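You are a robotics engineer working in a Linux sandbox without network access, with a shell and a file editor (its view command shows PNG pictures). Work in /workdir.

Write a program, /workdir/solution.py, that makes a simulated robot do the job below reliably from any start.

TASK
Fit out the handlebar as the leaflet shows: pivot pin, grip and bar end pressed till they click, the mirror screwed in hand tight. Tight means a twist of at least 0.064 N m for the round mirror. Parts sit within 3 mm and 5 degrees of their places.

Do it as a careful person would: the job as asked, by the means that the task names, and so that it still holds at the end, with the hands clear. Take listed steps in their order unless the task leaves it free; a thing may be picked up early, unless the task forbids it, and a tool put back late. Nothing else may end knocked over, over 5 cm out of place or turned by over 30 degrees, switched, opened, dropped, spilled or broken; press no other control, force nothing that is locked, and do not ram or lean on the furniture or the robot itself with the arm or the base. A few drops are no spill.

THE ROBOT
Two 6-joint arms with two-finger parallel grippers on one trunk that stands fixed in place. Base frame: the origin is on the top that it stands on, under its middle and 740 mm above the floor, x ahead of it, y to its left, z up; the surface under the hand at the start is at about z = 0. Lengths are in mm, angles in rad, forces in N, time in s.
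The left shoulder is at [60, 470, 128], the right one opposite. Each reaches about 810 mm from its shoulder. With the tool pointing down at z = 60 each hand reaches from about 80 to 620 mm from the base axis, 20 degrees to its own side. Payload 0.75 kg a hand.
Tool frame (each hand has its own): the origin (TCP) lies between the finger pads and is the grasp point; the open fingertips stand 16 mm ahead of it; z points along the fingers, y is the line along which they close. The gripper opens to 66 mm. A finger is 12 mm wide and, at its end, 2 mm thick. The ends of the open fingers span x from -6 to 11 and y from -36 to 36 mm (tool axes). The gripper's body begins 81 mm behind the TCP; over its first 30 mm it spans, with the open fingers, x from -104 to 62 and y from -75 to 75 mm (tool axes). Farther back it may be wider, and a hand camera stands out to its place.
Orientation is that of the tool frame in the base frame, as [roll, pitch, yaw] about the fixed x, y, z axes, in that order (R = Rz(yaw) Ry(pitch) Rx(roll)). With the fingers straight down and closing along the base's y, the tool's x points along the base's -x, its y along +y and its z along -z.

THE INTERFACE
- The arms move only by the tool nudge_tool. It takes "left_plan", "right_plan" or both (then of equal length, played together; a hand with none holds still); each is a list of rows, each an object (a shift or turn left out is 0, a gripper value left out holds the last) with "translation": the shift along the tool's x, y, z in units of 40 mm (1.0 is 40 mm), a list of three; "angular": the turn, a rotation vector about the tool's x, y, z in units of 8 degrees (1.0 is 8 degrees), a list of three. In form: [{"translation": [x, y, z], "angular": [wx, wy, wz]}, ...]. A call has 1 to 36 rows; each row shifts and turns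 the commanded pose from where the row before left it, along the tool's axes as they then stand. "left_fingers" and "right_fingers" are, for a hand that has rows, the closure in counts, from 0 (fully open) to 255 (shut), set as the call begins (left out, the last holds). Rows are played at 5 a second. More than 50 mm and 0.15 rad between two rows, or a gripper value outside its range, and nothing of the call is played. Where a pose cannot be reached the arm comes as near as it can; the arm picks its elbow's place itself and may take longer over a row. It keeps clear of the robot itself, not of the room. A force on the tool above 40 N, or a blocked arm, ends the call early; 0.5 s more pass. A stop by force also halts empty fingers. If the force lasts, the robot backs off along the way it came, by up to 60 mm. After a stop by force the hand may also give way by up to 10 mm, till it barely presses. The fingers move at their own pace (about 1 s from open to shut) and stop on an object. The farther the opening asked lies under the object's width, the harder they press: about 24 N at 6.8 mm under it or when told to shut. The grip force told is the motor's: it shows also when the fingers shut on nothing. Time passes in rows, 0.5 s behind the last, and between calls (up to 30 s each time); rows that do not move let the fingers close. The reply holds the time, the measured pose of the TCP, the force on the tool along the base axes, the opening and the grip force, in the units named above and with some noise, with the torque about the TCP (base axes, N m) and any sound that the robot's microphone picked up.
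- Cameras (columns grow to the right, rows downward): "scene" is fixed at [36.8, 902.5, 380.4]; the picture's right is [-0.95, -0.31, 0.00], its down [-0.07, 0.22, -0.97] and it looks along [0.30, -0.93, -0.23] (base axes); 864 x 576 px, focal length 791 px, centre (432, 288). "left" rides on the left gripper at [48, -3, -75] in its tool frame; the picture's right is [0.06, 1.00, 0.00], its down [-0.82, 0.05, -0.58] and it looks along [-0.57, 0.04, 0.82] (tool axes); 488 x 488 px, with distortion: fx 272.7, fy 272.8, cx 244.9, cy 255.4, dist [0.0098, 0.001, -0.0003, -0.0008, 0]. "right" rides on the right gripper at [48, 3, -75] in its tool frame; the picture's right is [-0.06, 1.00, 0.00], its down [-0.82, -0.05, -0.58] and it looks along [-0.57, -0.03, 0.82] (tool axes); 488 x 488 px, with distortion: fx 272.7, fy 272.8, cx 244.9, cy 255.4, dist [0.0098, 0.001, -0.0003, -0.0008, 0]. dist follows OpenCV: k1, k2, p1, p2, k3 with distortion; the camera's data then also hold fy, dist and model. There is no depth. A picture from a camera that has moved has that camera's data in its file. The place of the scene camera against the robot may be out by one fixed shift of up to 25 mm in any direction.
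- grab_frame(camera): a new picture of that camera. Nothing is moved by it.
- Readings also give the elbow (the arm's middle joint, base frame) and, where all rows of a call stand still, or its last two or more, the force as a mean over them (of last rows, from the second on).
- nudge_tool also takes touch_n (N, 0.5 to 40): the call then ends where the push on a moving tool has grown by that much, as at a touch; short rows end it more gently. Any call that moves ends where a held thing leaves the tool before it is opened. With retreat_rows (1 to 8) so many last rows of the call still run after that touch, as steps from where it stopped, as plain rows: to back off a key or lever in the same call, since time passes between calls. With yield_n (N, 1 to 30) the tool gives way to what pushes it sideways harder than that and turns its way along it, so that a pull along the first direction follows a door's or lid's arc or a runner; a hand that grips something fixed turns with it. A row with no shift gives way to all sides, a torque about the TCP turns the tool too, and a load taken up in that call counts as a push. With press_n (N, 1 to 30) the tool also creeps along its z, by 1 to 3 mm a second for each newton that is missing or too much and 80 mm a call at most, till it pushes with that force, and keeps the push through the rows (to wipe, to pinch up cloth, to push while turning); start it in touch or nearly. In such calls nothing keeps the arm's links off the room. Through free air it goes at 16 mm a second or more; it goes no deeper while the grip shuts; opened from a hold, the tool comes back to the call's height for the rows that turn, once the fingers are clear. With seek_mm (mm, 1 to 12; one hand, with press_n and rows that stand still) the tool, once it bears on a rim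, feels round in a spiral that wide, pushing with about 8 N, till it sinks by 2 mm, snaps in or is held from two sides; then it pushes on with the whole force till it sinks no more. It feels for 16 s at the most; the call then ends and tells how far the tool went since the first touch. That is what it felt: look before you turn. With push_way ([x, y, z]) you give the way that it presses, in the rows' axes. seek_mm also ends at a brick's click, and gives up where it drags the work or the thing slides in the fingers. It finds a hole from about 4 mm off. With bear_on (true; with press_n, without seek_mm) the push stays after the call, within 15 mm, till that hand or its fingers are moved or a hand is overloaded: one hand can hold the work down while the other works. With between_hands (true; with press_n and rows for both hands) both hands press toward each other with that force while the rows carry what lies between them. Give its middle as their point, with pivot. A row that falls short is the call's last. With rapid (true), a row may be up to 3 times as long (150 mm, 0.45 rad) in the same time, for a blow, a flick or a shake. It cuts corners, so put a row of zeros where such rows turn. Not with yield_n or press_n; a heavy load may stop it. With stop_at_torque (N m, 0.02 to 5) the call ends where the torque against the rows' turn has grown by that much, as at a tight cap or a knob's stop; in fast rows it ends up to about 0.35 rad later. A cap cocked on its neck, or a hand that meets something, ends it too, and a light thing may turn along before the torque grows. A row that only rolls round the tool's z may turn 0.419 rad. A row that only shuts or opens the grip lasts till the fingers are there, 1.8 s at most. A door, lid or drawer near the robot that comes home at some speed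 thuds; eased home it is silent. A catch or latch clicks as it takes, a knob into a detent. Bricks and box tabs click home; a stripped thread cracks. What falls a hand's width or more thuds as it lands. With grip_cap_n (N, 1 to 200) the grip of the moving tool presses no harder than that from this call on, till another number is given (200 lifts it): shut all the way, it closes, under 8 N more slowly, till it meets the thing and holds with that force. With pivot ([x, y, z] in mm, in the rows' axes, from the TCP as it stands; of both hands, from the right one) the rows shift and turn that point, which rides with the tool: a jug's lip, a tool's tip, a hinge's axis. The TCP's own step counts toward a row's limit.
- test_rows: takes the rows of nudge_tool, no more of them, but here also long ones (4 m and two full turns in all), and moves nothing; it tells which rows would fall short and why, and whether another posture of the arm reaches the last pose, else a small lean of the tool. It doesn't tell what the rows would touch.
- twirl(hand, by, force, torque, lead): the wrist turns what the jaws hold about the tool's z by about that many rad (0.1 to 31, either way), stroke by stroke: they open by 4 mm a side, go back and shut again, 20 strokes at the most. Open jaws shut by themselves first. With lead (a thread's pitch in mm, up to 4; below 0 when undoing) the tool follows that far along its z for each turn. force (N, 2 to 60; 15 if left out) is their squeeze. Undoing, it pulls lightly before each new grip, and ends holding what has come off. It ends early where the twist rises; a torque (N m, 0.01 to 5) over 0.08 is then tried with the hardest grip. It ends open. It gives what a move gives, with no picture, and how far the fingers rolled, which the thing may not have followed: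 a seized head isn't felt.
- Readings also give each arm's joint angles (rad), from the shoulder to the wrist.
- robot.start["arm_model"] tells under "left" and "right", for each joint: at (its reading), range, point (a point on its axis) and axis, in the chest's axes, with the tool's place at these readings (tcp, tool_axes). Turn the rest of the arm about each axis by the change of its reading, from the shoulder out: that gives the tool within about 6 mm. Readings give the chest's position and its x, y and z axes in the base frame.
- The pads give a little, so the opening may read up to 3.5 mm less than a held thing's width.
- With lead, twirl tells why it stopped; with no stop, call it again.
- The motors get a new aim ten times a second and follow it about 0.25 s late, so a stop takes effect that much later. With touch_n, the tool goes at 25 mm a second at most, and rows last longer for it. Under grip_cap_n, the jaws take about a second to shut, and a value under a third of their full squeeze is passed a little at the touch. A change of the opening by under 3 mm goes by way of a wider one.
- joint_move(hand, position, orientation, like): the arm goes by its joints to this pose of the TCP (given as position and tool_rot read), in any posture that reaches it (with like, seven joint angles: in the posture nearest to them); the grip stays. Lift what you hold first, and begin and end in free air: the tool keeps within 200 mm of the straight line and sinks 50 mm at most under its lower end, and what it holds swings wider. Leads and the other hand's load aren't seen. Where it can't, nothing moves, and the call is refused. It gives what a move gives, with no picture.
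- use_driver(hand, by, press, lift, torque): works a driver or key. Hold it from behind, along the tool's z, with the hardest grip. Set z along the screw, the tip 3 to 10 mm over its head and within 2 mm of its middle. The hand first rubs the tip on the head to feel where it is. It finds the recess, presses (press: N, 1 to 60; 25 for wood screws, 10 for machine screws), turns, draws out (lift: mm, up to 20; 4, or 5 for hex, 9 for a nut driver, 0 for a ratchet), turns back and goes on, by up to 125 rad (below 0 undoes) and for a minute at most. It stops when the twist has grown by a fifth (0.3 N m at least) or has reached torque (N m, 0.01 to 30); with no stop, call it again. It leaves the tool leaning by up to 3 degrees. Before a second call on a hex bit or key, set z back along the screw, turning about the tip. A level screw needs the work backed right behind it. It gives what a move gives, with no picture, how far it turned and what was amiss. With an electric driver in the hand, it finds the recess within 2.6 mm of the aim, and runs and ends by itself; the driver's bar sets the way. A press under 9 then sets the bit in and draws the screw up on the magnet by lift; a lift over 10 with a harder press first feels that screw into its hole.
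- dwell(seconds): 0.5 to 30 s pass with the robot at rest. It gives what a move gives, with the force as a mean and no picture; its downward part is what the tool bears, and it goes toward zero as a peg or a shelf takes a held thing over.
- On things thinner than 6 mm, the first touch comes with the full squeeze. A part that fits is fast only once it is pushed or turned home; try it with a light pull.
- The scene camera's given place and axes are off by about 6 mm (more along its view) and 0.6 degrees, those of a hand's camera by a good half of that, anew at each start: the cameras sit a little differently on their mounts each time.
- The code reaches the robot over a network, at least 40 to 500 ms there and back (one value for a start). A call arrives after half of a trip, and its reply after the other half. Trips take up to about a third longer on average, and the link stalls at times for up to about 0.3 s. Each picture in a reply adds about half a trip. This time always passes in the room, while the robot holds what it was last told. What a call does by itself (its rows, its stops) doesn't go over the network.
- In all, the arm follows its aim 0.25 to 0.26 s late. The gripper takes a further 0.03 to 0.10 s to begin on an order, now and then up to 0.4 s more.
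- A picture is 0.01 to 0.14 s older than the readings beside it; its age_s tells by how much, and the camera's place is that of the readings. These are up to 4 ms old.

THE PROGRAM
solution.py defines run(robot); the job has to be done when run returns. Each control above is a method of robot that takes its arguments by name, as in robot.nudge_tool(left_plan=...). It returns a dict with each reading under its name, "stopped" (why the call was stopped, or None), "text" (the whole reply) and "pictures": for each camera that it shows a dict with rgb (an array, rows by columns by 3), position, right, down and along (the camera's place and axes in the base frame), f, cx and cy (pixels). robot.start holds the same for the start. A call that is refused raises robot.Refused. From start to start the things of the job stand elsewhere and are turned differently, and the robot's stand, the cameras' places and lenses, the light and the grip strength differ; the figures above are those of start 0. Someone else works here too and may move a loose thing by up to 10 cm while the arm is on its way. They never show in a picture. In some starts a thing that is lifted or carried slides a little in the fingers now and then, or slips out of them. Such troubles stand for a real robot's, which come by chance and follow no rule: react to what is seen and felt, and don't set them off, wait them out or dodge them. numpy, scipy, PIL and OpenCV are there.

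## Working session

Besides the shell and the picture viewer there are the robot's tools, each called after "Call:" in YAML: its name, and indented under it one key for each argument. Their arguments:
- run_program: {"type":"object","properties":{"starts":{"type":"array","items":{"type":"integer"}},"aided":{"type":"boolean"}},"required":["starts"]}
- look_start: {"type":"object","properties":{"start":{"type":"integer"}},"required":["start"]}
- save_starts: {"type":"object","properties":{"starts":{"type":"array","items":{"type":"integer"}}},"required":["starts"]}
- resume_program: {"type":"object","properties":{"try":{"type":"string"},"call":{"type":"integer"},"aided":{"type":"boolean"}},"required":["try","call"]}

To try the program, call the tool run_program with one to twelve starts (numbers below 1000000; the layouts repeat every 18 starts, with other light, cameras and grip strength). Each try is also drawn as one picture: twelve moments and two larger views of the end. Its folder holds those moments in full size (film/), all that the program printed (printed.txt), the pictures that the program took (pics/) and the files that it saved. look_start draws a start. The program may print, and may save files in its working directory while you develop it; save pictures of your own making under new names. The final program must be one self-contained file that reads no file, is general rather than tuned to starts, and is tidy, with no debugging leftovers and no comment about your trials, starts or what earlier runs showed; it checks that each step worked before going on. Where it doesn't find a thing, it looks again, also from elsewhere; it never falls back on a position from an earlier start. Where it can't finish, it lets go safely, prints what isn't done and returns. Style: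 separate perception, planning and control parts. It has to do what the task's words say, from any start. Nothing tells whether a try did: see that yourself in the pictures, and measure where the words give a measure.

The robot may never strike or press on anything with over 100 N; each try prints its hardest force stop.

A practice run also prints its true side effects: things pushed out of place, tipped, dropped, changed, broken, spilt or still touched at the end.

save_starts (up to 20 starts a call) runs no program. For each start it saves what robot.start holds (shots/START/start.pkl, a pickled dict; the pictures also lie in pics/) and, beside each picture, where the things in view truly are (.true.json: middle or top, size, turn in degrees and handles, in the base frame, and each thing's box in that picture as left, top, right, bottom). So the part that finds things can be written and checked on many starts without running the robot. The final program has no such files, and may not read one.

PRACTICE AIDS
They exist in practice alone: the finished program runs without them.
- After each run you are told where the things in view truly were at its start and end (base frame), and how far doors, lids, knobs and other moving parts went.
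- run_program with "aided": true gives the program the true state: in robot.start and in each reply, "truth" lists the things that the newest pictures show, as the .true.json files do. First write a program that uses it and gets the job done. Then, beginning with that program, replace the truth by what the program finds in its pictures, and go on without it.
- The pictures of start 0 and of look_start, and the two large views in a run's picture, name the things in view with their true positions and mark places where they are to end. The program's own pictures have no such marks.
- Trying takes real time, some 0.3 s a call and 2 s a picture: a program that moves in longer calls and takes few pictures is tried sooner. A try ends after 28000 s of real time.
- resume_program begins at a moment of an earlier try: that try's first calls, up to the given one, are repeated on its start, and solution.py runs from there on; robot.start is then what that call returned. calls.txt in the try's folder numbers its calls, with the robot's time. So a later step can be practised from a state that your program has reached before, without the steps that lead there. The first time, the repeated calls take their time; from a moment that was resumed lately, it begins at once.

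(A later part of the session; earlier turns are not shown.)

```bash
cd /workdir; cat src/f_plan.py
```

```text
# ======================================================================================
# Planning: clearances, paths, grasps and places to look from
# ======================================================================================

FAR = 40.0              # gaps beyond this are all alike
TRANSIT_GAP = 16.0
DOWNWARD = pose(turn=np.diag([-1.0, 1.0, -1.0]))
PAD_X, TIP_Z = 3.5, 16.0
OPEN = 66
HOVER, LIFT = 45.0, 35.0
JOINT_REACH = np.array([450, 450, 400, 200, 200, 130])      # about how far each joint moves the hand, mm / rad
STUB_FRICTION, STUB_LIFT, FRICTION_RADIUS = 17.0, 3.0, 100.0    # N, N for each hand, mm
WORKING_SPOT, WORKING_RANGE = np.array([255, -8, -87 * DEG]), np.array([40, 35, 22 * DEG])


def edge_points(shape, spacing):
    """Points along the edges of a shape, thinned out to about one in each cell of that size."""
    points = [np.linspace(start, end, int(np.linalg.norm(end - start) / spacing) + 2)
              for piece in shape if piece.paint for start, end in piece.points[piece.ends]]
    points = np.vstack(points)
    return points[np.unique(np.floor(points / spacing), axis=0, return_index=True)[1]]


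@functools.lru_cache(maxsize=None)
def hand_balls(width):
    """Balls (x, y, z, radius) that fill out the gripper, with more margin far from the tips."""
    finger = edge_points([piece for piece in gripper_shape(width) if piece.trust][1:], 5.0)
    side = [(*point, 0.04 * (TIP_Z - point[2])) for point in finger]
    side += [(x, width / 2 + 17, -62, 21) for x in (-11, 12)]
    side += [(x, y, -93, 24) for x in (-16, 16) for y in (15, 40, 62)]
    middle = [(48, 0, -86, 23), (-80, 0, -128, 41), (-45, 0, -135, 32), (0, 0, -140, 45), (0, 0, -195, 48)]
    return np.vstack([side, np.array(side) * (1, -1, 1, 1), middle])


@functools.lru_cache(maxsize=None)
def part_points(kind):
    return edge_points(kind.shape, 8.0)


def with_part(balls, kind, in_hand):
    points = place(in_hand, part_points(kind))
    return np.vstack([balls, np.c_[points, np.zeros(len(points))]])


def gaps_to(solids, points, radii):
    """The gap between each ball and the nearest solid or the table."""
    gaps = np.minimum(points[:, 2] - radii, FAR)
    for shape, where in solids:
        low, high = np.min([piece.low for piece in shape], 0), np.max([piece.high for piece in shape], 0)
        local = place(inverse(where), points)
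        near = np.flatnonzero(np.maximum(low - local, local - high).max(axis=1) - radii < gaps)
        local = local[near]
        for piece in shape if len(near) else ():
            bound = np.linalg.norm(local - np.clip(local, piece.low, piece.high), axis=1)
            close = bound - radii[near] < gaps[near]
            if piece.paint and close.any():
                depth, index = piece.depth(local[close]), near[close]
                distance = np.where(depth > 0, np.maximum(depth, bound[close]), depth)
                gaps[index] = np.minimum(gaps[index], distance - radii[index])
    return gaps


def clearances(side, tools, balls, solids):
    """The least gap between an arm and the solids at each of many tool poses."""
    links = posture(side, solve_joints(side, tools))
    hand = balls[:, :3] @ tools[:, :3, :3].transpose(0, 2, 1) + tools[:, None, :3, 3]
    forearm = np.linspace(links.elbow, links.wrist, 7, axis=1)[:, :-1]
    points = np.concatenate([hand, forearm, links.corner[:, None]], axis=1).reshape(-1, 3)
    radii = np.tile(np.r_[balls[:, 3], np.full(6, 50.0), 35.0], len(tools))
    return gaps_to(solids, points, radii).reshape(len(tools), -1).min(1)


def lowest(tools, balls):
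    """The gap between some balls and the table at each of many tool poses."""
    return (tools[..., 2, :3] @ balls[:, :3].T - balls[:, 3]).min(axis=-1) + tools[..., 2, 3]


def strain(side, tools):
    """The cost of tool poses that lean far or lie near the joints' limits; infinite beyond them."""
    joints = solve_joints(side, tools)
    room = joint_room(joints)
    lean = np.arccos(np.clip(-tools[..., 2, 2], -1, 1))
    cost = lean ** 2 + 0.15 * joints[..., 3] ** 2 + 0.01 * joints[..., 5] ** 2 + 4 * np.maximum(0.25 - room, 0)
    return np.where(room > 0, cost, np.inf)


def choose(side, options, costs, balls, solids, least=0.5, ample=10.0):
    """The index and the cost of the best option, each a series of tool poses, or None."""
    costs = costs + strain(side, options).max(axis=1)
    costs[lowest(options, balls).min(axis=1) < least] = np.inf
    order = np.argsort(costs)[:np.isfinite(costs).sum()]
    best = None
    for first in range(0, len(order), 16):
        batch = order[first:first + 16]
        if best and costs[batch[0]] >= best[1]:
            break
        gaps = clearances(side, options[batch].reshape(-1, 4, 4), balls, solids).reshape(len(batch), -1).min(1)
        totals = np.where(gaps >= least, costs[batch] + np.maximum(1 - gaps / ample, 0) ** 2, np.inf)
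        if np.isfinite(totals.min()) and (not best or totals.min() < best[1]):
            best = batch[totals.argmin()], totals.min()
    return best


def distance_between(first, second):
    step = step_between(first, second)
    return np.linalg.norm(step[:3]) + 150 * np.linalg.norm(step[3:])


def straight_path(start, goal, spacing=12.0):
    count = int(distance_between(start, goal) / spacing) + 1
    return np.array([blend(start, goal, share) for share in np.arange(1, count + 1) / count])


def joint_path(side, corners, spacing=15.0):
    """Tool poses along straight lines between sets of joint angles, without the first."""
    lines = [np.linspace(first, last, int(np.linalg.norm((last - first) * JOINT_REACH) / spacing) + 2)[1:]
             for first, last in zip(corners, corners[1:])]
    return posture(side, np.vstack(lines)).tool


def escape(side, tool, gaps_at):
    """Joint angles that lead step by step up and away from whatever is near, and the gap at each."""
    random, way = np.random.default_rng(0), [solve_joints(side, tool)]
    gaps = [gaps_at(tool[None])[0]]
    for stride in (12, 16, 22, 30, 35, 40):
        tool = posture(side, way[-1]).tool
        steps = np.vstack([solve_joints(side, np.array([shift(z=stride) @ tool, tool @ shift(z=-stride)])) - way[-1],
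                           random.normal(size=(24, 6)) * stride / 2 / JOINT_REACH])
        halfway, tools = (posture(side, way[-1] + share * steps).tool for share in (0.5, 1))
        room, reached = joint_room(way[-1] + steps), gaps_at(tools)
        merit = reached + 0.4 * tools[:, 2, 3] + 100 * np.minimum(room, 0.1) + 3 * (np.arange(len(steps)) < 2)
        merit[np.minimum(gaps_at(halfway), reached) < min(gaps[-1], TRANSIT_GAP) - 1] = -np.inf
        merit[(room < min(joint_room(way[-1]), 0)) | (np.abs(steps).max(axis=1) > 0.5)] = -np.inf
        if np.isfinite(merit.max()):
            way.append(way[-1] + steps[merit.argmax()])
            gaps.append(reached[merit.argmax()])
    return np.array(way), np.array(gaps)


def plan_path(side, start, goal, balls, solids):
    """A free path as a list of tool poses: straight if that will do, else up, over and down; or None."""
    def gaps_at(tools):
        return clearances(side, tools, balls, solids)

    def free(path, gap):
        return all(gaps_at(path[i::4]).min() >= gap for i in range(min(4, len(path))))

    least = gaps_at(np.array([start, goal]))
    if least[1] < min(least[0], 0) - 3:
        return None
    if distance_between(start, goal) < 90:
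        path = straight_path(start, goal)
        if joint_room(solve_joints(side, path)).min() > -0.12 and free(path, min(*least, 8) - 1):
            return list(path)
    (out, out_gaps), (back, back_gaps) = (escape(side, end, gaps_at) for end in (start, goal))
    random = np.random.default_rng(0)
    bows = [(0, -0.3 * k, -0.1 * k, 0, 0, 0) for k in range(3)]
    wild = list(random.normal((0, -0.4, 0, 0, 0, 0), (0.4, 0.3, 0.3, 0.3, 0.3, 0.5), (25, 6)))
    for wanted, bow in [(26, bow) for bow in bows] + [(TRANSIT_GAP - 3, bow) for bow in bows + wild]:
        gap = min(wanted, out_gaps.max(), back_gaps.max())
        exits = (np.flatnonzero(gaps >= gap)[::-1][::2] for gaps in (out_gaps, back_gaps))
        for first, last in sorted(itertools.product(*exits), key=sum):
            via = np.clip((out[first] + back[last]) / 2 + bow, JOINT_LOW, JOINT_HIGH)
            if free(joint_path(side, [out[first], via, back[last]]), gap - 2):
                return [*joint_path(side, [*out[:first + 1], via, *back[last::-1]])[:-1], goal]
    return None


@dataclass
class Hold:
    """A way to hold a part: the tool's pose in the part's frame, and the opening on the way in."""
    tool: np.ndarray
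    cost: float
    width: float
    opening: float = OPEN


def pinch(point, turn, overlap, pad):
    """The tool pose whose pads meet at a point, with the fingertips reaching some way past it."""
    return shift(*point) @ turn @ shift(-pad, 0, overlap - TIP_Z)


def pinches(points, overlap, width, tilts, best_tilt, flip_costs=(0, 0), turn=DOWNWARD, pad=PAD_X):
    """Holds at points, with the wrist tilted toward the part's +x; unflipped, the camera is there too."""
    return [Hold(pinch(point, spin(EY, tilt * DEG) @ turn @ spin(EZ, np.pi * (1 - flip)), overlap, pad),
                 0.15 * rank + min(((tilt - best_tilt) / 40) ** 2, 2) + cost, width)
            for rank, point in enumerate(points) for tilt in tilts
            for flip, cost in enumerate(flip_costs) if cost is not None]


def lever_holds(turn):
    points = [(62, 25.1, 0), (78, 25.3, 0), (98, 24.5, 0), (124, 26, 0)]
    return [replace(hold, cost=hold.cost + cost) for overlap, cost in ((4, 0), (7, 0.15), (2, 0.3))
            for hold in pinches(points, overlap, 8.5, (-45, -30, -18, -9, 0, 9, 18, 30, 45), 0, turn=turn)]


@functools.lru_cache(maxsize=None)
def holds(kind):
    """The holds in which a part may be brought to its seat."""
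    if kind is LEVER:
        return lever_holds(DOWNWARD)
    if kind is PIN:
        return pinches([(0, 0, 12.2)], 3.2, 12.8, (-55, -45, -30, -15, 0, 15, 30, 45, 55), 15, (0, None))
    if kind is RING:
        by_the_tips = pinches([(1.6, 0, -3.4)], 0, 36, (40, 45, 52), 24, (2, 2), pad=PAD_X)
        return pinches([(0, 0, 0)], 5, 36, (-30, -15, 0, 12, 24, 36, 50, 65), 24, (0, 1.5), pad=2) + by_the_tips
    if kind in (TUBE, GRIP):
        overlap, width = (7, 27) if kind is TUBE else (8, 34.2)
        return pinches([(5, 0, 0), (-10, 0, 0), (18, 0, 0)], overlap, width, range(-45, 46, 15), 10, (0, 1))
    if kind is PLUG:
        return [hold for overlap, cost in ((5.5, 0), (3.5, 0.7))
                for hold in pinches([(15, 0, 0)], overlap, 30.8, range(-30, 61, 15), 15, (cost, cost + 1))]
    return pinches([(0, 1.2, MIRROR_HEAD)], 10, 19.4, (0,), 0, pad=0)


@functools.lru_cache(maxsize=None)
def passing_holds(kind):
    """The holds in which a part may be taken to lay it down elsewhere or to hand it over."""
    if kind is LEVER:
        return holds(kind) + lever_holds(np.eye(4))
    if kind is PIN:
        by_the_shank = pinches([(0, 0, -4), (0, 0, -11)], 2.5, 5.8, range(60, 136, 15), 90, (2, 2))
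        return pinches([(0, 0, 10.5)], 3.2, 12.8, range(45, 136, 15), 90) + by_the_shank
    if kind is PLUG:
        return holds(kind) + pinches([(15, 0, 0)], 5.5, 30.8, (-45, -60, -90), -45)
    if kind is MIRROR:
        by_the_stem = pinches([(36, 0, 0), (62, 0, 0)], 4, 9, range(-45, 46, 15), -15)
        return [replace(hold, tool=spin(EZ, turn * DEG) @ spin(EY, -np.pi / 2) @ hold.tool)
                for turn in (-120, -90, -60, 60, 90, 120) for hold in by_the_stem]
    return holds(kind)


def rolls(kind, count):
    """Turns of a part about its axis."""
    return np.array([spin(kind.axis, angle) for angle in np.arange(count) * 2 * np.pi / count])


def vantages(target, distances, flattest):
    """Camera poses all round a point: for each place, many ways to turn the camera roughly toward it."""
    places = itertools.product(distances, range(flattest, 90, 11), range(0, 360, 18))
    distance, height, bearing = np.array(list(places)).T
    upright = Rotation.from_euler("ZX", np.c_[bearing, -90 - height], degrees=True).as_matrix()
    angles = np.random.default_rng(0).uniform((-180, -30, -22), (180, -2, 22), (40 * len(upright), 3))
    cameras = np.tile(np.eye(4), (len(upright), 40, 1, 1))
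    askew = Rotation.from_euler("ZXY", angles, degrees=True).as_matrix().reshape(-1, 40, 3, 3)
    cameras[..., :3, :3] = upright[:, None] @ askew
    cameras[..., :3, 3] = (target - distance[:, None] * upright[..., 2])[:, None]
    return cameras.reshape(-1, 4, 4)


def framing_cost(cameras, points):
    """The cost of points that lie off the middle of the picture, outside it or behind the open fingers."""
    local = (points - cameras[:, None, :3, 3]) @ cameras[:, :3, :3]
    u, v = np.abs(local[..., 0] / local[..., 2]), local[..., 1] / local[..., 2]
    lost = (u > 0.75) | (np.abs(v) > 0.78) | (v > -0.28) & (u > 0.28)
    return 3 * lost.mean(axis=1) + 2 * (u.mean(axis=1) ** 2 + (v.mean(axis=1) + 0.28) ** 2)


def plan_vantage(arm, points, distances, solids, covers, height=55, unlike=()):
    """A tool pose from which the camera sees the points, from about that height and from a new side."""
    target = points.mean(axis=0)
    cameras = vantages(target, distances, min(height, 25) - 10)
    cameras = cameras[np.isfinite(strain(arm.side, cameras @ inverse(arm.mount)))]
    eyes, tools = cameras[:, :3, 3], cameras @ inverse(arm.mount)
    ranges = np.linalg.norm(eyes - target, axis=1)
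    ways = (eyes - target) / ranges[:, None]
    costs = ((np.arcsin(ways[:, 2]) / DEG - height) / 30) ** 2 + (ranges / distances[0] - 1) * 1.5
    costs += 0.15 * np.abs(solve_joints(arm.side, tools) - arm.joints) @ (1, 1, 1, 0.5, 0.5, 0.5)
    costs += framing_cost(cameras, points) + sum(3 * (ways @ unit(eye - target)) ** 4 for eye in unlike)
    places, index = np.unique(eyes.round(1), axis=0, return_inverse=True)
    costs += 5 * np.array([hidden_from(eye, points, covers).mean() for eye in places])[index.ravel()]
    best = choose(arm.side, tools[:, None], costs, hand_balls(OPEN), solids, TRANSIT_GAP, 30)
    return best and tools[best[0]]


def plan_mating(side, kind, seat, in_hand, distances, width, solids, least):
    """The roll of a held part that lets it go to its seat from those distances, and the cost; or None."""
    if kind is MIRROR and in_hand[2, 2] > -0.9:
        return None
    ends = seat @ rolls(kind, 1 if kind is LEVER else 24)
    options = np.stack([ends @ shift(*kind.axis * distance) @ inverse(in_hand) for distance in distances], axis=1)
    best = choose(side, options, np.zeros(len(ends)), hand_balls(round(width)), solids, least, ample=4)
    return best and (ends[best[0]], best[1])


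def approaches(kind, options, count):
    """The tool poses on the way in, in a part's frame, and the cost, for holds at each roll of a round part."""
    turns = rolls(kind, count if kind.round else 1)
    tools = (turns @ np.array([hold.tool for hold in options])[:, None]).reshape(-1, 1, 4, 4)
    backs = np.array([shift(z=-back) for back in (0, 4, 12, HOVER)])
    return tools @ backs, np.repeat([hold.cost for hold in options], len(turns))


def unsunk(kind, where, solids):
    """A part's pose, raised as far as it is believed to lie inside the mat or a board."""
    slabs, points = [([piece], at) for shape, at in solids for piece in shape if piece in SLABS], part_points(kind)
    for _ in range(3):
        where = shift(z=max(-gaps_to(slabs, place(where, points), np.zeros(len(points))).min(), 0)) @ where
    return where


def plan_pick(side, kind, where, options, solids, tried=()):
    """The best of some holds for taking a part, rather unlike the tool poses tried before; or None."""
    where, best = unsunk(kind, where, solids), None
    for width, (spare, extra) in itertools.product({hold.width for hold in options}, ((18, 0), (9, 0.3))):
        tools, costs = approaches(kind, [hold for hold in options if hold.width == width], 72)
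        for tool in tried:
            differences = (where @ tools[:, 0] - tool)[:, :3] * (50, 50, 50, 1)
            costs = costs + 0.4 * (np.linalg.norm(differences, axis=(1, 2)) < 14)
        balls = np.vstack([hand_balls(round(width)), hand_balls(round(width + spare))])
        found = choose(side, where @ tools, costs + extra, balls, solids, -2.2, 3)
        if found and (not best or found[1] < best.cost):
            best = Hold(tools[found[0], 0], found[1], width, width + spare)
    return best


def plan_transfer(kind, in_hand, tools, costs, takers, solids_at):
    """The best of many tool poses at which a held part is left for one of the takers (side: holds), or None."""
    found = []
    for side, options in takers.items():
        if options:
            reaches, hold_costs = approaches(kind, options, 18)
            tips = hand_balls(round(options[0].width))[::3]
            for tool, cost in zip(tools, costs):
                ways = tool @ in_hand @ reaches[:, ::3]
                totals = (hold_costs + strain(side, ways).max(axis=1))[lowest(ways[:, 0], tips) > -2]
                found.append((cost + totals.min(initial=np.inf), side, tool))
    for cost, side, tool in sorted(found, key=lambda option: option[0])[:25]:
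        if np.isfinite(cost) and plan_pick(side, kind, tool @ in_hand, takers[side], solids_at(tool)):
            return tool
    return None


def plan_lay_down(side, kind, in_hand, width, solids, takers=None):
    """A tool pose that rests a held part on free mat, in reach of one of the takers if any are given; or None."""
    turns = rolls(kind, 12 if kind.round else 1)
    resting = np.array([rest.pose @ turn for rest in RESTS[kind] if rest.steady for turn in turns])
    resting[:, 2, 3] -= [place(where, part_points(kind))[:, 2].min() - 1 for where in resting]
    spots = itertools.product(range(130, 500, 50), range(-400, 401, 50), np.arange(8) * np.pi / 4)
    tools = (np.array([flat_pose(*spot) for spot in spots])[:, None] @ resting @ inverse(in_hand)).reshape(-1, 4, 4)
    costs = strain(side, tools) + strain(side, shift(z=LIFT) @ tools)
    costs += np.linalg.norm(tools[:, :2, 3] - (300, 0.3 * SHOULDERS[side][1]), axis=1) / 150
    balls = hand_balls(round(width) + 14)
    some = np.flatnonzero(np.isfinite(costs) & (lowest(tools, balls) > -1.5))
    some = np.random.default_rng(0).permutation(some)[:1500]
    if len(some):
        lifted = [(shape, shift(z=FAR) @ where) for shape, where in solids]
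        some = some[clearances(side, shift(z=FAR) @ tools[some], with_part(balls, kind, in_hand), lifted) > 18]
    if not len(some):
        return None
    if takers is None:
        return tools[some[costs[some].argmin()]]
    return plan_transfer(kind, in_hand, tools[some], costs[some] / 2, takers, lambda tool: solids)


def plan_offer(side, kind, in_hand, width, solids, options):
    """A tool pose at which a part is held out in the air, and those of some holds that the other hand may use."""
    aloft = shift(z=1000)
    giver, balls = [(gripper_shape(round(width)), aloft), (HAND_CAMERA, aloft)], hand_balls(round(width) + 18)
    options = [hold for hold in options if not kind.round
               and gaps_to(giver, place(aloft @ in_hand @ hold.tool, balls[:, :3]), balls[:, 3]).min() > 8]
    random = np.random.default_rng(0)
    tools = np.tile(np.eye(4), (6000, 1, 1))
    tools[:, :3, :3] = Rotation.from_quat(random.normal(size=(len(tools), 4))).as_matrix()
    tools[:, :3, 3] = random.uniform((230, -100, 200), (400, 100, 330), (len(tools), 3))
    costs = strain(side, tools) + strain(side, tools @ shift(z=-HOVER))
    some = np.flatnonzero(np.isfinite(costs))
    some = some[clearances(side, tools[some], with_part(balls, kind, in_hand), solids) > 25]
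    goal = plan_transfer(kind, in_hand, tools[some], costs[some] / 2, {OTHER[side]: options},
                         lambda tool: solids + arm_solids(side, tool, width))
    return goal, options


def tool_for(kind, target, in_hand, near):
    """The tool pose that puts a held part on a target; a free roll is set to keep the tool as it is."""
    if kind is not LEVER:
        now = (near @ in_hand)[:3, :3]
        target = pose(target[:3, 3], turn_between(now @ kind.axis, target[:3, :3] @ kind.axis) @ now)
    return target @ inverse(in_hand)


def stub_holds(end):
    """Holds on the stub's post or on its bar, for sliding it over the mat."""
    options = []
    for roll in (0, -18, 18, -36, 36):
        turn = spin(EX, roll * DEG) @ DOWNWARD
        if end == "post":
            found = pinches([(-121, 0, 84)], 4, 39.4, (-40, -25, -10, 5, 20), -15, turn=turn)
        else:
            found = pinches([(55, 0, BAR_Z), (75, 0, BAR_Z)], 18, 22, (-5, 10, 25, 40), 15, turn=turn)
        options += [replace(hold, cost=hold.cost + (roll / (22 if end == "post" else 60)) ** 2) for hold in found]
    return options


def plan_two_holds(path, solids):
    """For each hand a hold with which the two can slide the stub along a path, or None."""
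    path, best = np.array(path), (np.inf, None)
    some = path[np.linspace(0, len(path) - 1, 5).round().astype(int)]
    for sides in itertools.permutations(SHOULDERS):
        chosen, total, others = {}, 0, []
        for side, end in zip(sides, ("post", "bar")):
            options = [hold for hold in stub_holds(end) if np.isfinite(strain(side, path @ hold.tool)).all()]
            if not options:
                break
            tools = np.array([[some[0] @ hold.tool @ shift(z=-HOVER), *(some @ hold.tool),
                               some[-1] @ hold.tool @ shift(z=-HOVER)] for hold in options])
            costs = np.array([hold.cost for hold in options])
            for step, other in enumerate(others):
                costs[clearances(side, tools[:, step], hand_balls(OPEN), other) < 8] = np.inf
            costs[clearances(side, tools[:, 1], hand_balls(OPEN), [(STUB.shape, some[0])]) < 2] = np.inf
            found = choose(side, tools, costs, hand_balls(OPEN), solids, 8, 25)
            if not found:
                break
            chosen[side], total = options[found[0]], total + found[1]
            others = [arm_solids(side, tool, OPEN) for tool in tools[found[0]]]
        else:
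            best = min(best, (total, chosen), key=lambda option: option[0])
    return best[1]


def sliding_forces(step, places):
    """The forces, in the stub's axes, with which hands at two places along it slide it by a step."""
    along, across, twist = STUB_FRICTION * unit((step[0], step[1], step[5] * FRICTION_RADIUS))
    shares = np.linalg.solve([(1, 1), places], (across, twist * FRICTION_RADIUS))
    return [np.array([along / 2, share, STUB_LIFT]) for share in shares]


def ground_points(kind, where):
    """Points round what a thing has standing in the way of the stub's plate."""
    points = place(where, edge_points(kind.shape if kind in PARTS else kind.shape[:1], 14.0))
    return points[points[:, 2] < (60 if kind in PARTS else 12), :2]


def plate_gaps(spots, points):
    """The gap between the stub's plate at many spots (x, y, yaw) and the nearest of some points."""
    x, y = (points[:, i].astype(np.float32) - spots[..., i, None].astype(np.float32) for i in (0, 1))
    cosine, sine = np.cos(spots[..., 2:], dtype=np.float32), np.sin(spots[..., 2:], dtype=np.float32)
    return np.maximum(np.abs(x * cosine + y * sine) - 140, np.abs(y * cosine - x * sine) - 60).min(axis=-1, initial=60)


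def awkwardness(spots):
    """The cost of spots for the stub: off the working spot, or with the boss or the lever far from the left arm."""
    miss = spots - WORKING_SPOT
    miss[:, 2] = wrap(miss[:, 2])
    cost = np.sum((miss / WORKING_RANGE) ** 2, axis=1)
    for point, reach in ((BOSS, 465), ((-10, 61, 0), 545)):
        away = spots[:, :2] + (turns_about(2, spots[:, 2]) @ point - SHOULDERS["left"])[:, :2]
        cost += (np.maximum(np.linalg.norm(away, axis=1) - reach, 0) / 10) ** 2
    return cost


def plan_slide(start, fixed, loose):
    """A path of spots for the stub to the working spot, clear of fixed and of loose points."""
    def paths(ways):
        corners = np.concatenate([np.broadcast_to(start, (len(ways), 1, 3)), ways], axis=1)
        return np.hstack([np.linspace(corners[:, i], corners[:, i + 1], 9, axis=1)[:, 1:] for i in range(3)])

    def costs(ways):
        spots = paths(ways)
        steps = np.diff(spots - start, axis=1, prepend=0)
        total = np.linalg.norm(steps * (1, 1, 100), axis=2).sum(axis=1) / 250
        for points, wanted, weight in ((fixed, 25, 10), (loose, 25, 6)):
            gaps = plate_gaps(spots, points)
            allowed = np.minimum(wanted, plate_gaps(start, points) + 4 * np.arange(gaps.shape[1]))
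            total += weight * (np.maximum(allowed - gaps, 0).max(axis=1) / wanted) ** 2
            total += 2 * (1 - gaps[:, -1] / 60) ** 2
        return total + 3 * awkwardness(ways[:, -1])

    random, best = np.random.default_rng(0), (np.inf, None)
    turn = wrap(WORKING_SPOT[2] - start[2])
    for turn in [turn] + [turn - np.sign(turn) * 2 * np.pi] * int(abs(turn) > 1.7):
        elite = np.linspace(start, (*WORKING_SPOT[:2], start[2] + turn), 4)[None, 1:]
        for scale in (1, 0.7, 0.5, 0.3, 0.2, 0.1, 0.05):
            steps = random.normal(size=(400, 3, 3)) * scale * np.array([(60, 60, 0.5)] * 2 + [WORKING_RANGE / 2])
            ways = np.concatenate([elite, elite[random.integers(len(elite), size=400)] + steps])
            elite = ways[np.argsort(costs(ways))[:10]]
        best = min(best, (costs(elite[:1])[0], paths(elite[:1])[0]), key=lambda option: option[0])
    return np.vstack([start, best[1]])
```

```bash
cd /workdir; cat src/e_detect.py; sed -n 1,169p src/b_shapes.py | head -120
```

```text
# ======================================================================================
# Perception: finding things whose place is not known
# ======================================================================================

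WEAK_MERIT, FAIR_MERIT, SURE_MERIT = 0.33, 0.48, 0.6
BENCH = np.array([[20.0, -600], [650, 600]])


@dataclass(eq=False)
class Rest:
    """A way in which a thing may lie: its pose over a spot on the table, and how loosely that holds."""
    pose: np.ndarray
    level: float                # the height at which most of its outline lies
    height_doubt: float = STANDING[0]
    tilt_doubt: float | tuple = STANDING[1]
    swing: float = np.pi        # how far it may be turned either way; 0 where a turn does not show
    steady: bool = True         # whether it may be laid on the mat like that

    def covariance(self, across, yaw_deg):
        doubts = spread([across, across, self.height_doubt], np.r_[np.ones(2) * self.tilt_doubt, yaw_deg])
        return carried(doubts, self.pose)


def lying(height, turn=np.eye(4), centre=(0, 0, 0), height_doubt=6.0, tilt_doubt=8.0, steady=True):
    return Rest(shift(z=height) @ turn @ shift(*-np.array(centre)), height, height_doubt, tilt_doubt, steady=steady)


def upright(height, level, turn=np.eye(4), height_doubt=BOARD_TOP / 2, tilt_doubt=0.5, steady=False):
    return Rest(shift(z=height + BOARD_TOP / 2) @ turn, level + BOARD_TOP / 2, height_doubt, tilt_doubt, 0, steady)


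RESTS = {STUB: [Rest(np.eye(4), 14)], LEVER_BOARD: [Rest(np.eye(4), BOARD_TOP)],
         GRIP_BOARD: [Rest(np.eye(4), BOARD_TOP)], LEAFLET: [Rest(np.eye(4), 5, swing=0.6)],
         LEVER: [lying(height, spin(EX, roll * DEG), (73, 14, 0), doubt, (2 * doubt, 5), roll != 14)
                 for height, roll, doubt in ((10, 0, 5), (21, 14, 4), (14, 180, 7))],
         PIN: [upright(16.5, 29), lying(9, spin(EY, 84 * DEG)), upright(16.5, 8, spin(EX, np.pi))],
         RING: [upright(2.5, 4, spin(EY, -np.pi / 2), 6, 12, steady=True), lying(26, steady=False)],
         TUBE: [lying(23), upright(59.5, 5, spin(EY, -np.pi / 2))],
         GRIP: [lying(27), upright(59, 5, spin(EY, -np.pi / 2))],
         PLUG: [lying(22, tilt_doubt=10), upright(28, 18, spin(EY, np.pi / 2))],
         MIRROR: [lying(11, spin(EX, side * np.pi / 2), (0, 0, 90)) for side in (-1, 1)]}


@functools.lru_cache(maxsize=None)
def appearance(kind):
    """A thing's shape with the parts that belong on it."""
    return kind.shape + [Piece(place(where, piece.points), piece.paint, piece.trust, piece.crease.any())
                         for part, (board, where) in HOLDERS.items() if board is kind for piece in part.shape]


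@functools.lru_cache(maxsize=None)
def slices(kind, rest):
    """The outline from above and the paint of each piece that lies near a rest's level, lowest first."""
    if kind is LEAFLET:
        return [(np.array([[0, -210], [40, -210], [40, 210], [0, 210]]), "paper")]
    found = []
    for piece in appearance(kind):
        points = place(rest.pose, piece.points)
        low, high = points[:, 2].min(), points[:, 2].max()
        if piece.paint and low < rest.level + 12 and (high < rest.level + 60 or not rest.swing):
            found.append((high, points[ConvexHull(points[:, :2]).vertices, :2], piece.paint))
    return [entry[1:] for entry in sorted(found, key=lambda entry: entry[0])]


def template(outlines, yaw, scale, half):
    """Kernels that answer to a top view: one for each paint, and two for its outline."""
    paints = sorted({paint for _, paint in outlines})
    labels = np.zeros((2 * half + 1,) * 2, np.uint8)
    for corners, paint in outlines:
        pixels = corners @ rotation(EZ * yaw)[:2, :2].T / scale + half
        cv2.fillConvexPoly(labels, np.round(pixels * 16).astype(np.int32), paints.index(paint) + 1, shift=4)
    kernels, disc = {}, cv2.getStructuringElement(cv2.MORPH_ELLIPSE, (9, 9))
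    for index, paint in enumerate(paints):
        mask = (labels == index + 1).astype(np.float32)
        inner, halo = mask - cv2.erode(mask, disc), cv2.dilate(mask, disc) - mask
        kernels[paint] = inner - halo * inner.sum() / max(halo.sum(), 1)
    total = sum(np.maximum(kernel, 0).sum() for kernel in kernels.values())
    edges = edge_field(cv2.GaussianBlur((labels > 0).astype(np.float32), (0, 0), 0.6), 0.02)
    edges /= np.linalg.norm(edges, axis=2).sum()
    return {paint: kernel / total for paint, kernel in kernels.items()} | {0: edges[..., 0], 1: edges[..., 1]}


def stands_out(colours, window):
    """How far the hue of each pixel differs from that of its surroundings, from 0 to 1."""
    logs = np.log(colours + 8)
    hues = np.clip(128 + 250 * (logs - logs[..., 1:2]), 0, 255).astype(np.uint8)
    differences = (hues.astype(np.float32) - cv2.medianBlur(hues, int(window) | 1)) / 250
    return 1 - np.exp(-0.5 * np.sum(differences ** 2, axis=2) / 0.03 ** 2)


def level_maps(view, level, scale, paints):
    """The picture laid out on a level, less what shows known things: its corner, paint odds and edge field."""
    eye = view.camera[:3, 3]
    frame = view.on_level(np.array(list(itertools.product((0, 0.5, 1), repeat=2))) * view.size, level)[:, :2]
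    low = np.max([frame.min(0), eye[:2] - 1.3 * eye[2], BENCH[0]], axis=0)
    high = np.min([frame.max(0), eye[:2] + 1.3 * eye[2], BENCH[1]], axis=0)
    x, y = np.meshgrid(*(np.arange(a, max(a, b) + 9 * scale, scale) for a, b in zip(low, high)))
    points = np.dstack([x, y, np.full(x.shape, level)])
    pixels, ground = view.pixels(points), eye + (points[1::3, 1::3] - eye) * eye[2] / (eye[2] - level)
    masked = hidden_from(eye, ground.reshape(-1, 3), view.covers, 2.5).reshape(ground.shape[:2]).astype(np.float32)
    shown = (view.inside(pixels) * (cv2.resize(masked, x.shape[::-1]) < 0.3)).astype(np.float32)
    colours = view.sample(view.smooth, pixels)
    odds = {paint: view.sample(view.painted(paint), pixels) for paint in paints}
    if "steel" in odds:     # the steel pieces are slim, and their grey is close to that of the boards
        odds["steel"] *= stands_out(colours, 50 / scale)
    edges = edge_field(np.log(colours + 25), 0.003) * cv2.erode(shown, None)[..., None]
    edges = cv2.GaussianBlur(edges, (0, 0), 1.2)
    return low, {paint: (odds[paint] - 0.5) * shown for paint in paints} | {0: edges[..., 0], 1: edges[..., 1]}


def proposals(view, kind, rest, count=4):
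    """The best spots (score, flat pose) for a thing that lies in a certain way."""
    outlines = slices(kind, rest)
    radius = max(np.linalg.norm(corners, axis=1).max() for corners, _ in outlines)
    scale = np.clip(radius / 45, 1.2, 4)
    corner, maps = level_maps(view, rest.level, scale, {paint for _, paint in outlines})
    yaws = np.linspace(-rest.swing, rest.swing, int(0.5 * rest.swing * radius / scale) + 1, endpoint=False)
    half, (rows, columns) = int(radius / scale) + 6, maps[0].shape
    size = [fft.next_fast_len(max(length + half, 2 * half + 1), True) for length in (rows, columns)]
    spectra = {key: fft.rfft2(image, size) for key, image in maps.items()}
    scores = np.array([fft.irfft2(sum(spectra[key] * fft.rfft2(kernel[::-1, ::-1], size)
                                      for key, kernel in template(outlines, yaw, scale, half).items()), size)
                       for yaw in yaws])[:, half:half + rows, half:half + columns]
    found = []
    for _ in range(count):
        turn, row, column = np.unravel_index(scores.argmax(), scores.shape)
        found.append((scores.max(), flat_pose(*corner + scale * np.array([column, row]), yaws[turn])))
        alike = np.abs(wrap(yaws - yaws[turn])) < 35 * DEG
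        scores[alike, max(row - 15, 0):row + 16, max(column - 15, 0):column + 16] = -1
    return found


def likeness(shape, view, where):
    """How far a shape's paints show just inside its outline; each paint counts by the root of its share."""
    edges = outline(shape, where, view)
    if len(edges) < 8:
        return 0.0
    to_camera = inverse(view.camera) @ where
    pixels, normals = edge_normals(view, to_camera, edges)
    inner = pixels + 2 * normals * inward_signs(shape, view, to_camera, edges, pixels, normals)[:, None]
    paints = np.array([piece.paint or "" for piece in shape])[edges.piece]
    odds = [view.sample(view.painted(paint), inner[paints == paint][None])[0] for paint in set(paints) - {""}]
    return np.average([values.mean() for values in odds], weights=[len(values) ** 0.5 for values in odds])


@dataclass
class Sighting:
    merit: float
    support: float
    view: View
    side: str
    rest: Rest
    spot: np.ndarray
    pose: np.ndarray


def sightings(world, view, side, kind):
    """The places in a view where a thing may be, the most likely first. The world's belief stays as it is."""
    found, arm, shape = [], world.arms[side], appearance(kind)
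    world.aim(view, side, kind, *(part for part in PARTS if world[part].parent is world[kind]))
    bare = copy.copy(view)
    bare.covers = []
    rows = arm.sensitivity(len(world.covariance))
    spots = [(score, spot, rest) for rest in RESTS[kind] for score, spot in proposals(view, kind, rest)]
    spots.sort(key=lambda entry: -entry[0])
    spots = [entry for entry in spots[:6] if entry[0] >= max(0.3, 0.65 * spots[0][0])]
    if kind in HOLDERS:
        board, where = HOLDERS[kind]
        x, y, z = where[:3, 3]
        spots.append((0.8, world[board].pose @ shift(x, y), lying(z, height_doubt=1.5, tilt_doubt=2)))
    for score, spot, rest in spots:
        guess, sight = spot @ rest.pose, unit(place(inverse(spot), view.camera[:3, 3]) - EZ * rest.level)
        doubt = carried(rows @ world.covariance @ rows.T, inverse(arm.pose) @ guess) + rest.covariance(50, 30)
        on_ray = spread(3.5, [45, 45, 3])
        on_ray[:3, :3] += 50 ** 2 * np.outer(sight, sight)
        doubt = np.linalg.inv(np.linalg.inv(doubt) + np.linalg.inv(carried(on_ray, rest.pose)))
        fit = fit_pose(shape, view, guess, doubt)
        shown = min(1.5 * fit.count / max(len(outline(shape, fit.pose, bare)), 1), 1)
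        merit = fit.support * shown * np.sqrt(likeness(shape, view, fit.pose) * min(score, 1))
        found.append(Sighting(merit, fit.support, view, side, rest, spot, fit.pose))
    return sorted(found, key=lambda sighting: -sighting.merit)


def adopt(world, kind, sighting):
    """Starts the estimate of a thing at a sighting."""
    rest = sighting.rest
    world.put(kind, sighting.spot @ rest.pose, rest.covariance(50, 20 if rest.swing else 1))
    world.observe(sighting.view, sighting.side, kind, sighting.pose)
    for part, (board, where) in HOLDERS.items():
        if board is kind and not world[part].known:
            world.put(part, world[kind].pose @ where, spread(1, 0.7), world[kind])


def best_sighting(world, views, kind, least):
    """The most likely place of a thing in some views, if it has that much merit."""
    found = [sighting for side, view in views.items() for sighting in sightings(world, view, side, kind)]
    return max((sighting for sighting in found if sighting.merit >= least), key=lambda s: s.merit, default=None)


def refind(world, views, kind):
    """Refits a part. One that lies loose and shows poorly is taken to be where it shows better. True if seen."""
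    support = world.track(views, kind, [world.play(kind, 0.2, 0.2), world.play(kind, 3, 4)])
    if support < CLEAR_SUPPORT and world[kind].parent in (None, world[LEVER_BOARD], world[GRIP_BOARD]):
        best = best_sighting(world, views, kind, FAIR_MERIT)
        if best and best.support > support + 0.08:
            adopt(world, kind, best)
            return True
    return support > 0


def recognise(world, views, kind):
    """Finds a large thing in wide views, or checks it. Gives the sides whose cameras have seen it."""
    body, seen = world[kind], set()
    if not body.known:
        best = best_sighting(world, views, kind, WEAK_MERIT)
        if not best or best.merit < SURE_MERIT:
            body.lead = best.spot[:3, 3] if best else body.lead
            return seen
        adopt(world, kind, best)
        seen.add(best.side)
    for side in set(views) - seen if kind is not LEAFLET else ():
        fit = world.observe(views[side], side, kind)
        best = not fit.taken and fit.count > 80 and best_sighting(world, {side: views[side]}, kind, FAIR_MERIT)
        if best:
            step, expected = step_between(body.pose, best.pose), world.doubt(side, kind)[1]
            if step @ np.linalg.solve(expected + spread(4, 1.5), step) < 30:
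                fit = world.observe(views[side], side, kind, best.pose)
            elif best.merit >= SURE_MERIT:
                adopt(world, kind, best)
                fit.taken = True
        if fit.taken:
            seen.add(side)
    return seen


# ======================================================================================
# The things of the job
# ======================================================================================
# Stub frame: origin under the middle of the plate, x along the bar to its free end, y to the
# lever's side. Each part is drawn the way round that it sits on the stub.

BAR_Z, BAR_END = 85.7, 100.3
BOSS = np.array([-74.0, 0.0, 113.3])
PIN_HOLE = np.array([-72.05, 36.1, 95.9])
BOARD_TOP = 8.7
MIRROR_HEAD = 122.9


def stub_shape():
    bar = (0, 0, BAR_Z)
    bolts = [lathe(2, [(105.7, 5.7), (110.1, 5.7)], "brass", at=(-119.1, y, 0), sides=6, trust=0.3)
             for y in (-13, 13)]
    return [
        box((-140, 140), (-60, 60), (0, 14), "navy"),
        *bolts,
        box((-134.9, -103.3), (-19.7, 19.7), (14, 105.7), "navy", bevel=1.2),
        rod(0, -103.3, -87.6, 10.5, "steel", at=bar, trust=0.3),
        rod(0, -26, 68.8, 10.5, "steel", at=bar, trust=0.5),
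        rod(0, 68.8, BAR_END, 9.9, "steel", at=bar, trust=0.5),
        box((-87.6, -60.3), (-16.5, 26.4), (70.2, 99.6), "black", bevel=1.2),
        rod(2, 99.6, BOSS[2], 9.45, "black", at=BOSS * (1, 1, 0)),
        hole(2, BOSS[2], 1, 4.2, at=BOSS * (1, 1, 0)),
        box((-88, -58.2), (26.4, 48), (89.9, 95.9), "black"),
        box((-88, -58.2), (26.4, 48), (75.5, 81.2), "black"),
        box((-88, -81.7), (26.4, 48), (81.2, 89.9), "black"),
        hole(2, PIN_HOLE[2], 1, 3.05, at=PIN_HOLE * (1, 1, 0)),
        lathe(0, [(-56, 20.85), (-53.15, 23.7), (-28.85, 23.7), (-26, 20.85)], "black", at=bar),
        box((-48.9, -33), (-12.1, 3.9), (108, 113.5), "red", bevel=1),
        rod(1, -27.5, -22, 4.9, "yellow", at=(-41, 0, 82.2))]


def lever_shape():
    path = [(29.7, 14.7), (48.9, 24.9), (75.8, 25.4), (112.3, 23.9), (140.6, 28.9)]
    return [box((-8.9, 13.7), (-9.0, 10.2), (-3.9, 3.9), "steel"),
            hole(2, 3.9, 1, 3.25), hole(2, -3.9, -1, 3.25),
            prism([(13.7, -4.1), (33, 11.2), (27.8, 17.5), (13.7, 10.4)], (-3.5, 3.5), "steel"),
            *bent_rod(path, [4.15, 4.1, 4.4, 3.9, 4.3], [6.0] * 5, "steel"),
            ball((147.4, 30.6, 0), 7.7, "steel")]


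def pin_shape():
    return [rod(2, -16.5, 4.4, 2.9, "brass", trust=0.5),
            lathe(2, [(4.4, 6.4), (15.8, 6.4), (16.5, 5.7)], "brass"), hole(2, 16.5, 1, 5.7)]


def ring_shape():
    return [rod(0, -2.5, 2.5, 18, "blue"), hole(0, 2.5, 1, 12.4), hole(0, -2.5, -1, 12.4)]


def tube_shape():
    return [rod(0, -59.5, -54.6, 19, "cream"), rod(0, -54.6, 59.5, 13.5, "cream"),
            hole(0, -59.5, -1, 11.4), hole(0, 59.5, 1, 11.4)]


def grip_shape():
    return [rod(0, -59, -55.6, 21.8, "black"), rod(0, -55.6, 52, 17.1, "black"),
            rod(0, 52, 56.1, 18, "mint"), rod(0, 56.1, 59, 16.9, "black"),
            hole(0, -59, -1, 13.8), hole(0, 59, 1, 13.8)]


def bar_end_shape():
    return [lathe(0, [(-28, 6.5), (-25.6, 8.04), (0, 8.04)], "black"), rod(0, 0, 5.2, 10.9, "steel"),
            lathe(0, [(5.2, 15.4), (22.8, 15.4), (28, 11.1)], "red")]


def mirror_shape():
    """The origin is the tip of the thread; the glass looks along -y."""
    head = (0, 0, MIRROR_HEAD)
    nut = [(8.1 * np.sin(angle), 8.1 * np.cos(angle)) for angle in np.arange(6) * np.pi / 3]
    return [lathe(1, [(-8.4, 41.8), (-0.9, 41.7), (5.9, 32.6), (9.4, 19), (11, 0)], "black", at=head, sides=48),
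            hole(1, -8.4, -1, 39.3, at=head, sides=48),
            rod(2, 24, 82, 4.5, "steel", trust=0.7),
            prism(nut, (10, 24), "steel", trust=0.5),
            rod(2, 0, 10, 4, "steel", trust=0.5)]


def block(x, y, half_x, half_y, top, **options):
    return box((x - half_x, x + half_x), (y - half_y, y + half_y), (BOARD_TOP, top), "wood", **options)


def board_shape(blocks):
    return [box((-110, 110), (-140, 140), (0, BOARD_TOP), "board")] + blocks


def lever_board_shape():
    return board_shape([block(0, 85.3, 13.4, 13.4, 22.2), block(-66.3, -24.9, 13.8, 13.8, 20.1),
                        block(25, 0, 6.8, 12.9, 19.5), block(40, -95, 6, 6, 33)])


def grip_board_shape():
    cradles = [(-35, -20, 15), (35, -20, 15), (-35, 65, 18), (35, 65, 18), (22, -95, 11), (56, -95, 15)]
    return board_shape([block(x, y, 4, half, 22, trust=0) for x, y, half in cradles]
                       + [block(-60, -95, 7, 16, 21, trust=0)])


def leaflet_shape():
    """The sloping sheet, its large picture and its prop. The origin is mid lower edge, x points away."""
    slope = spin(EY, -np.arctan2(265, 134))
    sheet = place(slope, box((0, 297), (-210, 210), (-1, 0), None).points)
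    picture = place(slope, box((14, 75), (-176, -32), (0.1, 0.2), None).points)
    prop = [(x, y, z) for x, z in ((6, 0), (134, 252), (193, 0)) for y in (-206, 206)]
    return [Piece(sheet, "paper", creases=False), Piece(picture, "navy", creases=False), Piece(prop, "paper", trust=0)]


def surroundings_shape():
    """The robot's own feet and mast, and the bounds of the bench, which the arms stay within."""
    feet = [lathe(2, [(0, 105), (130, 105), (175, 92)], "black", at=(60, y, 0), sides=24, trust=0) for y in (-470, 470)]
    return feet + [rod(2, 0, 700, 60, "black", sides=12, trust=0),
                   box((-400, 900), (-800, -575), (0, 900), "paper", trust=0),
                   box((690, 900), (-800, 900), (0, 900), "paper", trust=0),
                   box((0, 900), (590, 900), (0, 120), "paper", trust=0)]


ARM_LINK = [rod(2, -35, 335, 45, "black", sides=12, trust=0)]
HAND_CAMERA = [box((32, 68), (-22, 22), (-110, -66), "black", trust=0)]
```

```bash
cd /workdir; grep -v "call " runs/028_start55/log.txt | grep -n "DROP\|PRINT\|STEP\|> \(take\|pass_on\|lay_down\|hand_over\|pick_up\|recover\|find\)" | cut -c1-170 | head -60
```

```text
2:[0 1s] DROP PLAN {'brake lever': None, 'pivot pin': np.float64(0.19481297565540728), 'thrust ring': None, 'throttle tube': None, 'hand grip': np.float64(0.0), 'bar end'
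18:[12 71s] STEP find the stub and the boards True sim 23 s cpu 11 s
20:[12 71s] > find brake lever
28:[18 111s] > find pivot pin
35:[24 142s] STEP find the loose parts True sim 55 s cpu 23 s
46:[46 251s] STEP turn the stub to the arms True sim 117 s cpu 27 s
54:[50 277s] > pick_up brake lever
55:[50 277s] > take left brake lever
129:[107 508s] STEP fit the brake lever True sim 251 s cpu 52 s
138:[110 523s] > pick_up pivot pin
139:[110 525s] > take left pivot pin
146:[125 566s] DROP pivot pin share 0.19 at [315. 400. 188.]
148:[127 568s] PRINT fit the pivot pin: let go on purpose
149:[127 568s] > recover
155:[134 579s] > find pivot pin
170:[147 631s] > pick_up pivot pin
171:[147 634s] > take left pivot pin
181:[162 694s] > pass_on left pivot pin
182:[162 694s] > hand_over left pivot pin
183:[162 695s] > lay_down left pivot pin
184:[162 695s] > hand_over left pivot pin
185:[162 695s] > lay_down left pivot pin
186:[162 696s] PRINT fit the pivot pin: the pivot pin cannot be fitted as it is held
187:[162 696s] > recover
190:[167 708s] > pass_on left pivot pin
191:[167 709s] > hand_over left pivot pin
192:[167 710s] > lay_down left pivot pin
193:[167 710s] > hand_over left pivot pin
194:[167 711s] > lay_down left pivot pin
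195:[167 711s] PRINT fit the pivot pin: the pivot pin cannot be fitted as it is held
196:[167 711s] > recover
199:[172 724s] > pass_on left pivot pin
200:[172 725s] > hand_over left pivot pin
201:[172 726s] > lay_down left pivot pin
202:[172 726s] > hand_over left pivot pin
203:[172 727s] > lay_down left pivot pin
204:[172 727s] PRINT fit the pivot pin: the pivot pin cannot be fitted as it is held
205:[172 727s] > recover
208:[177 742s] > pass_on left pivot pin
209:[177 744s] > hand_over left pivot pin
210:[177 745s] > lay_down left pivot pin
211:[177 746s] > hand_over left pivot pin
212:[177 747s] > lay_down left pivot pin
213:[177 747s] PRINT fit the pivot pin: the pivot pin cannot be fitted as it is held
214:[177 747s] > recover
217:[182 761s] > pass_on left pivot pin
218:[182 761s] > hand_over left pivot pin
219:[182 762s] > lay_down left pivot pin
220:[182 762s] > hand_over left pivot pin
221:[182 762s] > lay_down left pivot pin
222:[182 763s] PRINT fit the pivot pin: the pivot pin cannot be fitted as it is held
223:[182 763s] > recover
226:[187 777s] > pass_on left pivot pin
227:[187 777s] > hand_over left pivot pin
228:[187 778s] > lay_down left pivot pin
229:[187 778s] > hand_over left pivot pin
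230:[187 778s] > lay_down left pivot pin
231:[187 779s] PRINT fit the pivot pin: the pivot pin cannot be fitted as it is held
232:[187 779s] > recover
235:[192 794s] > pass_on left pivot pin
```

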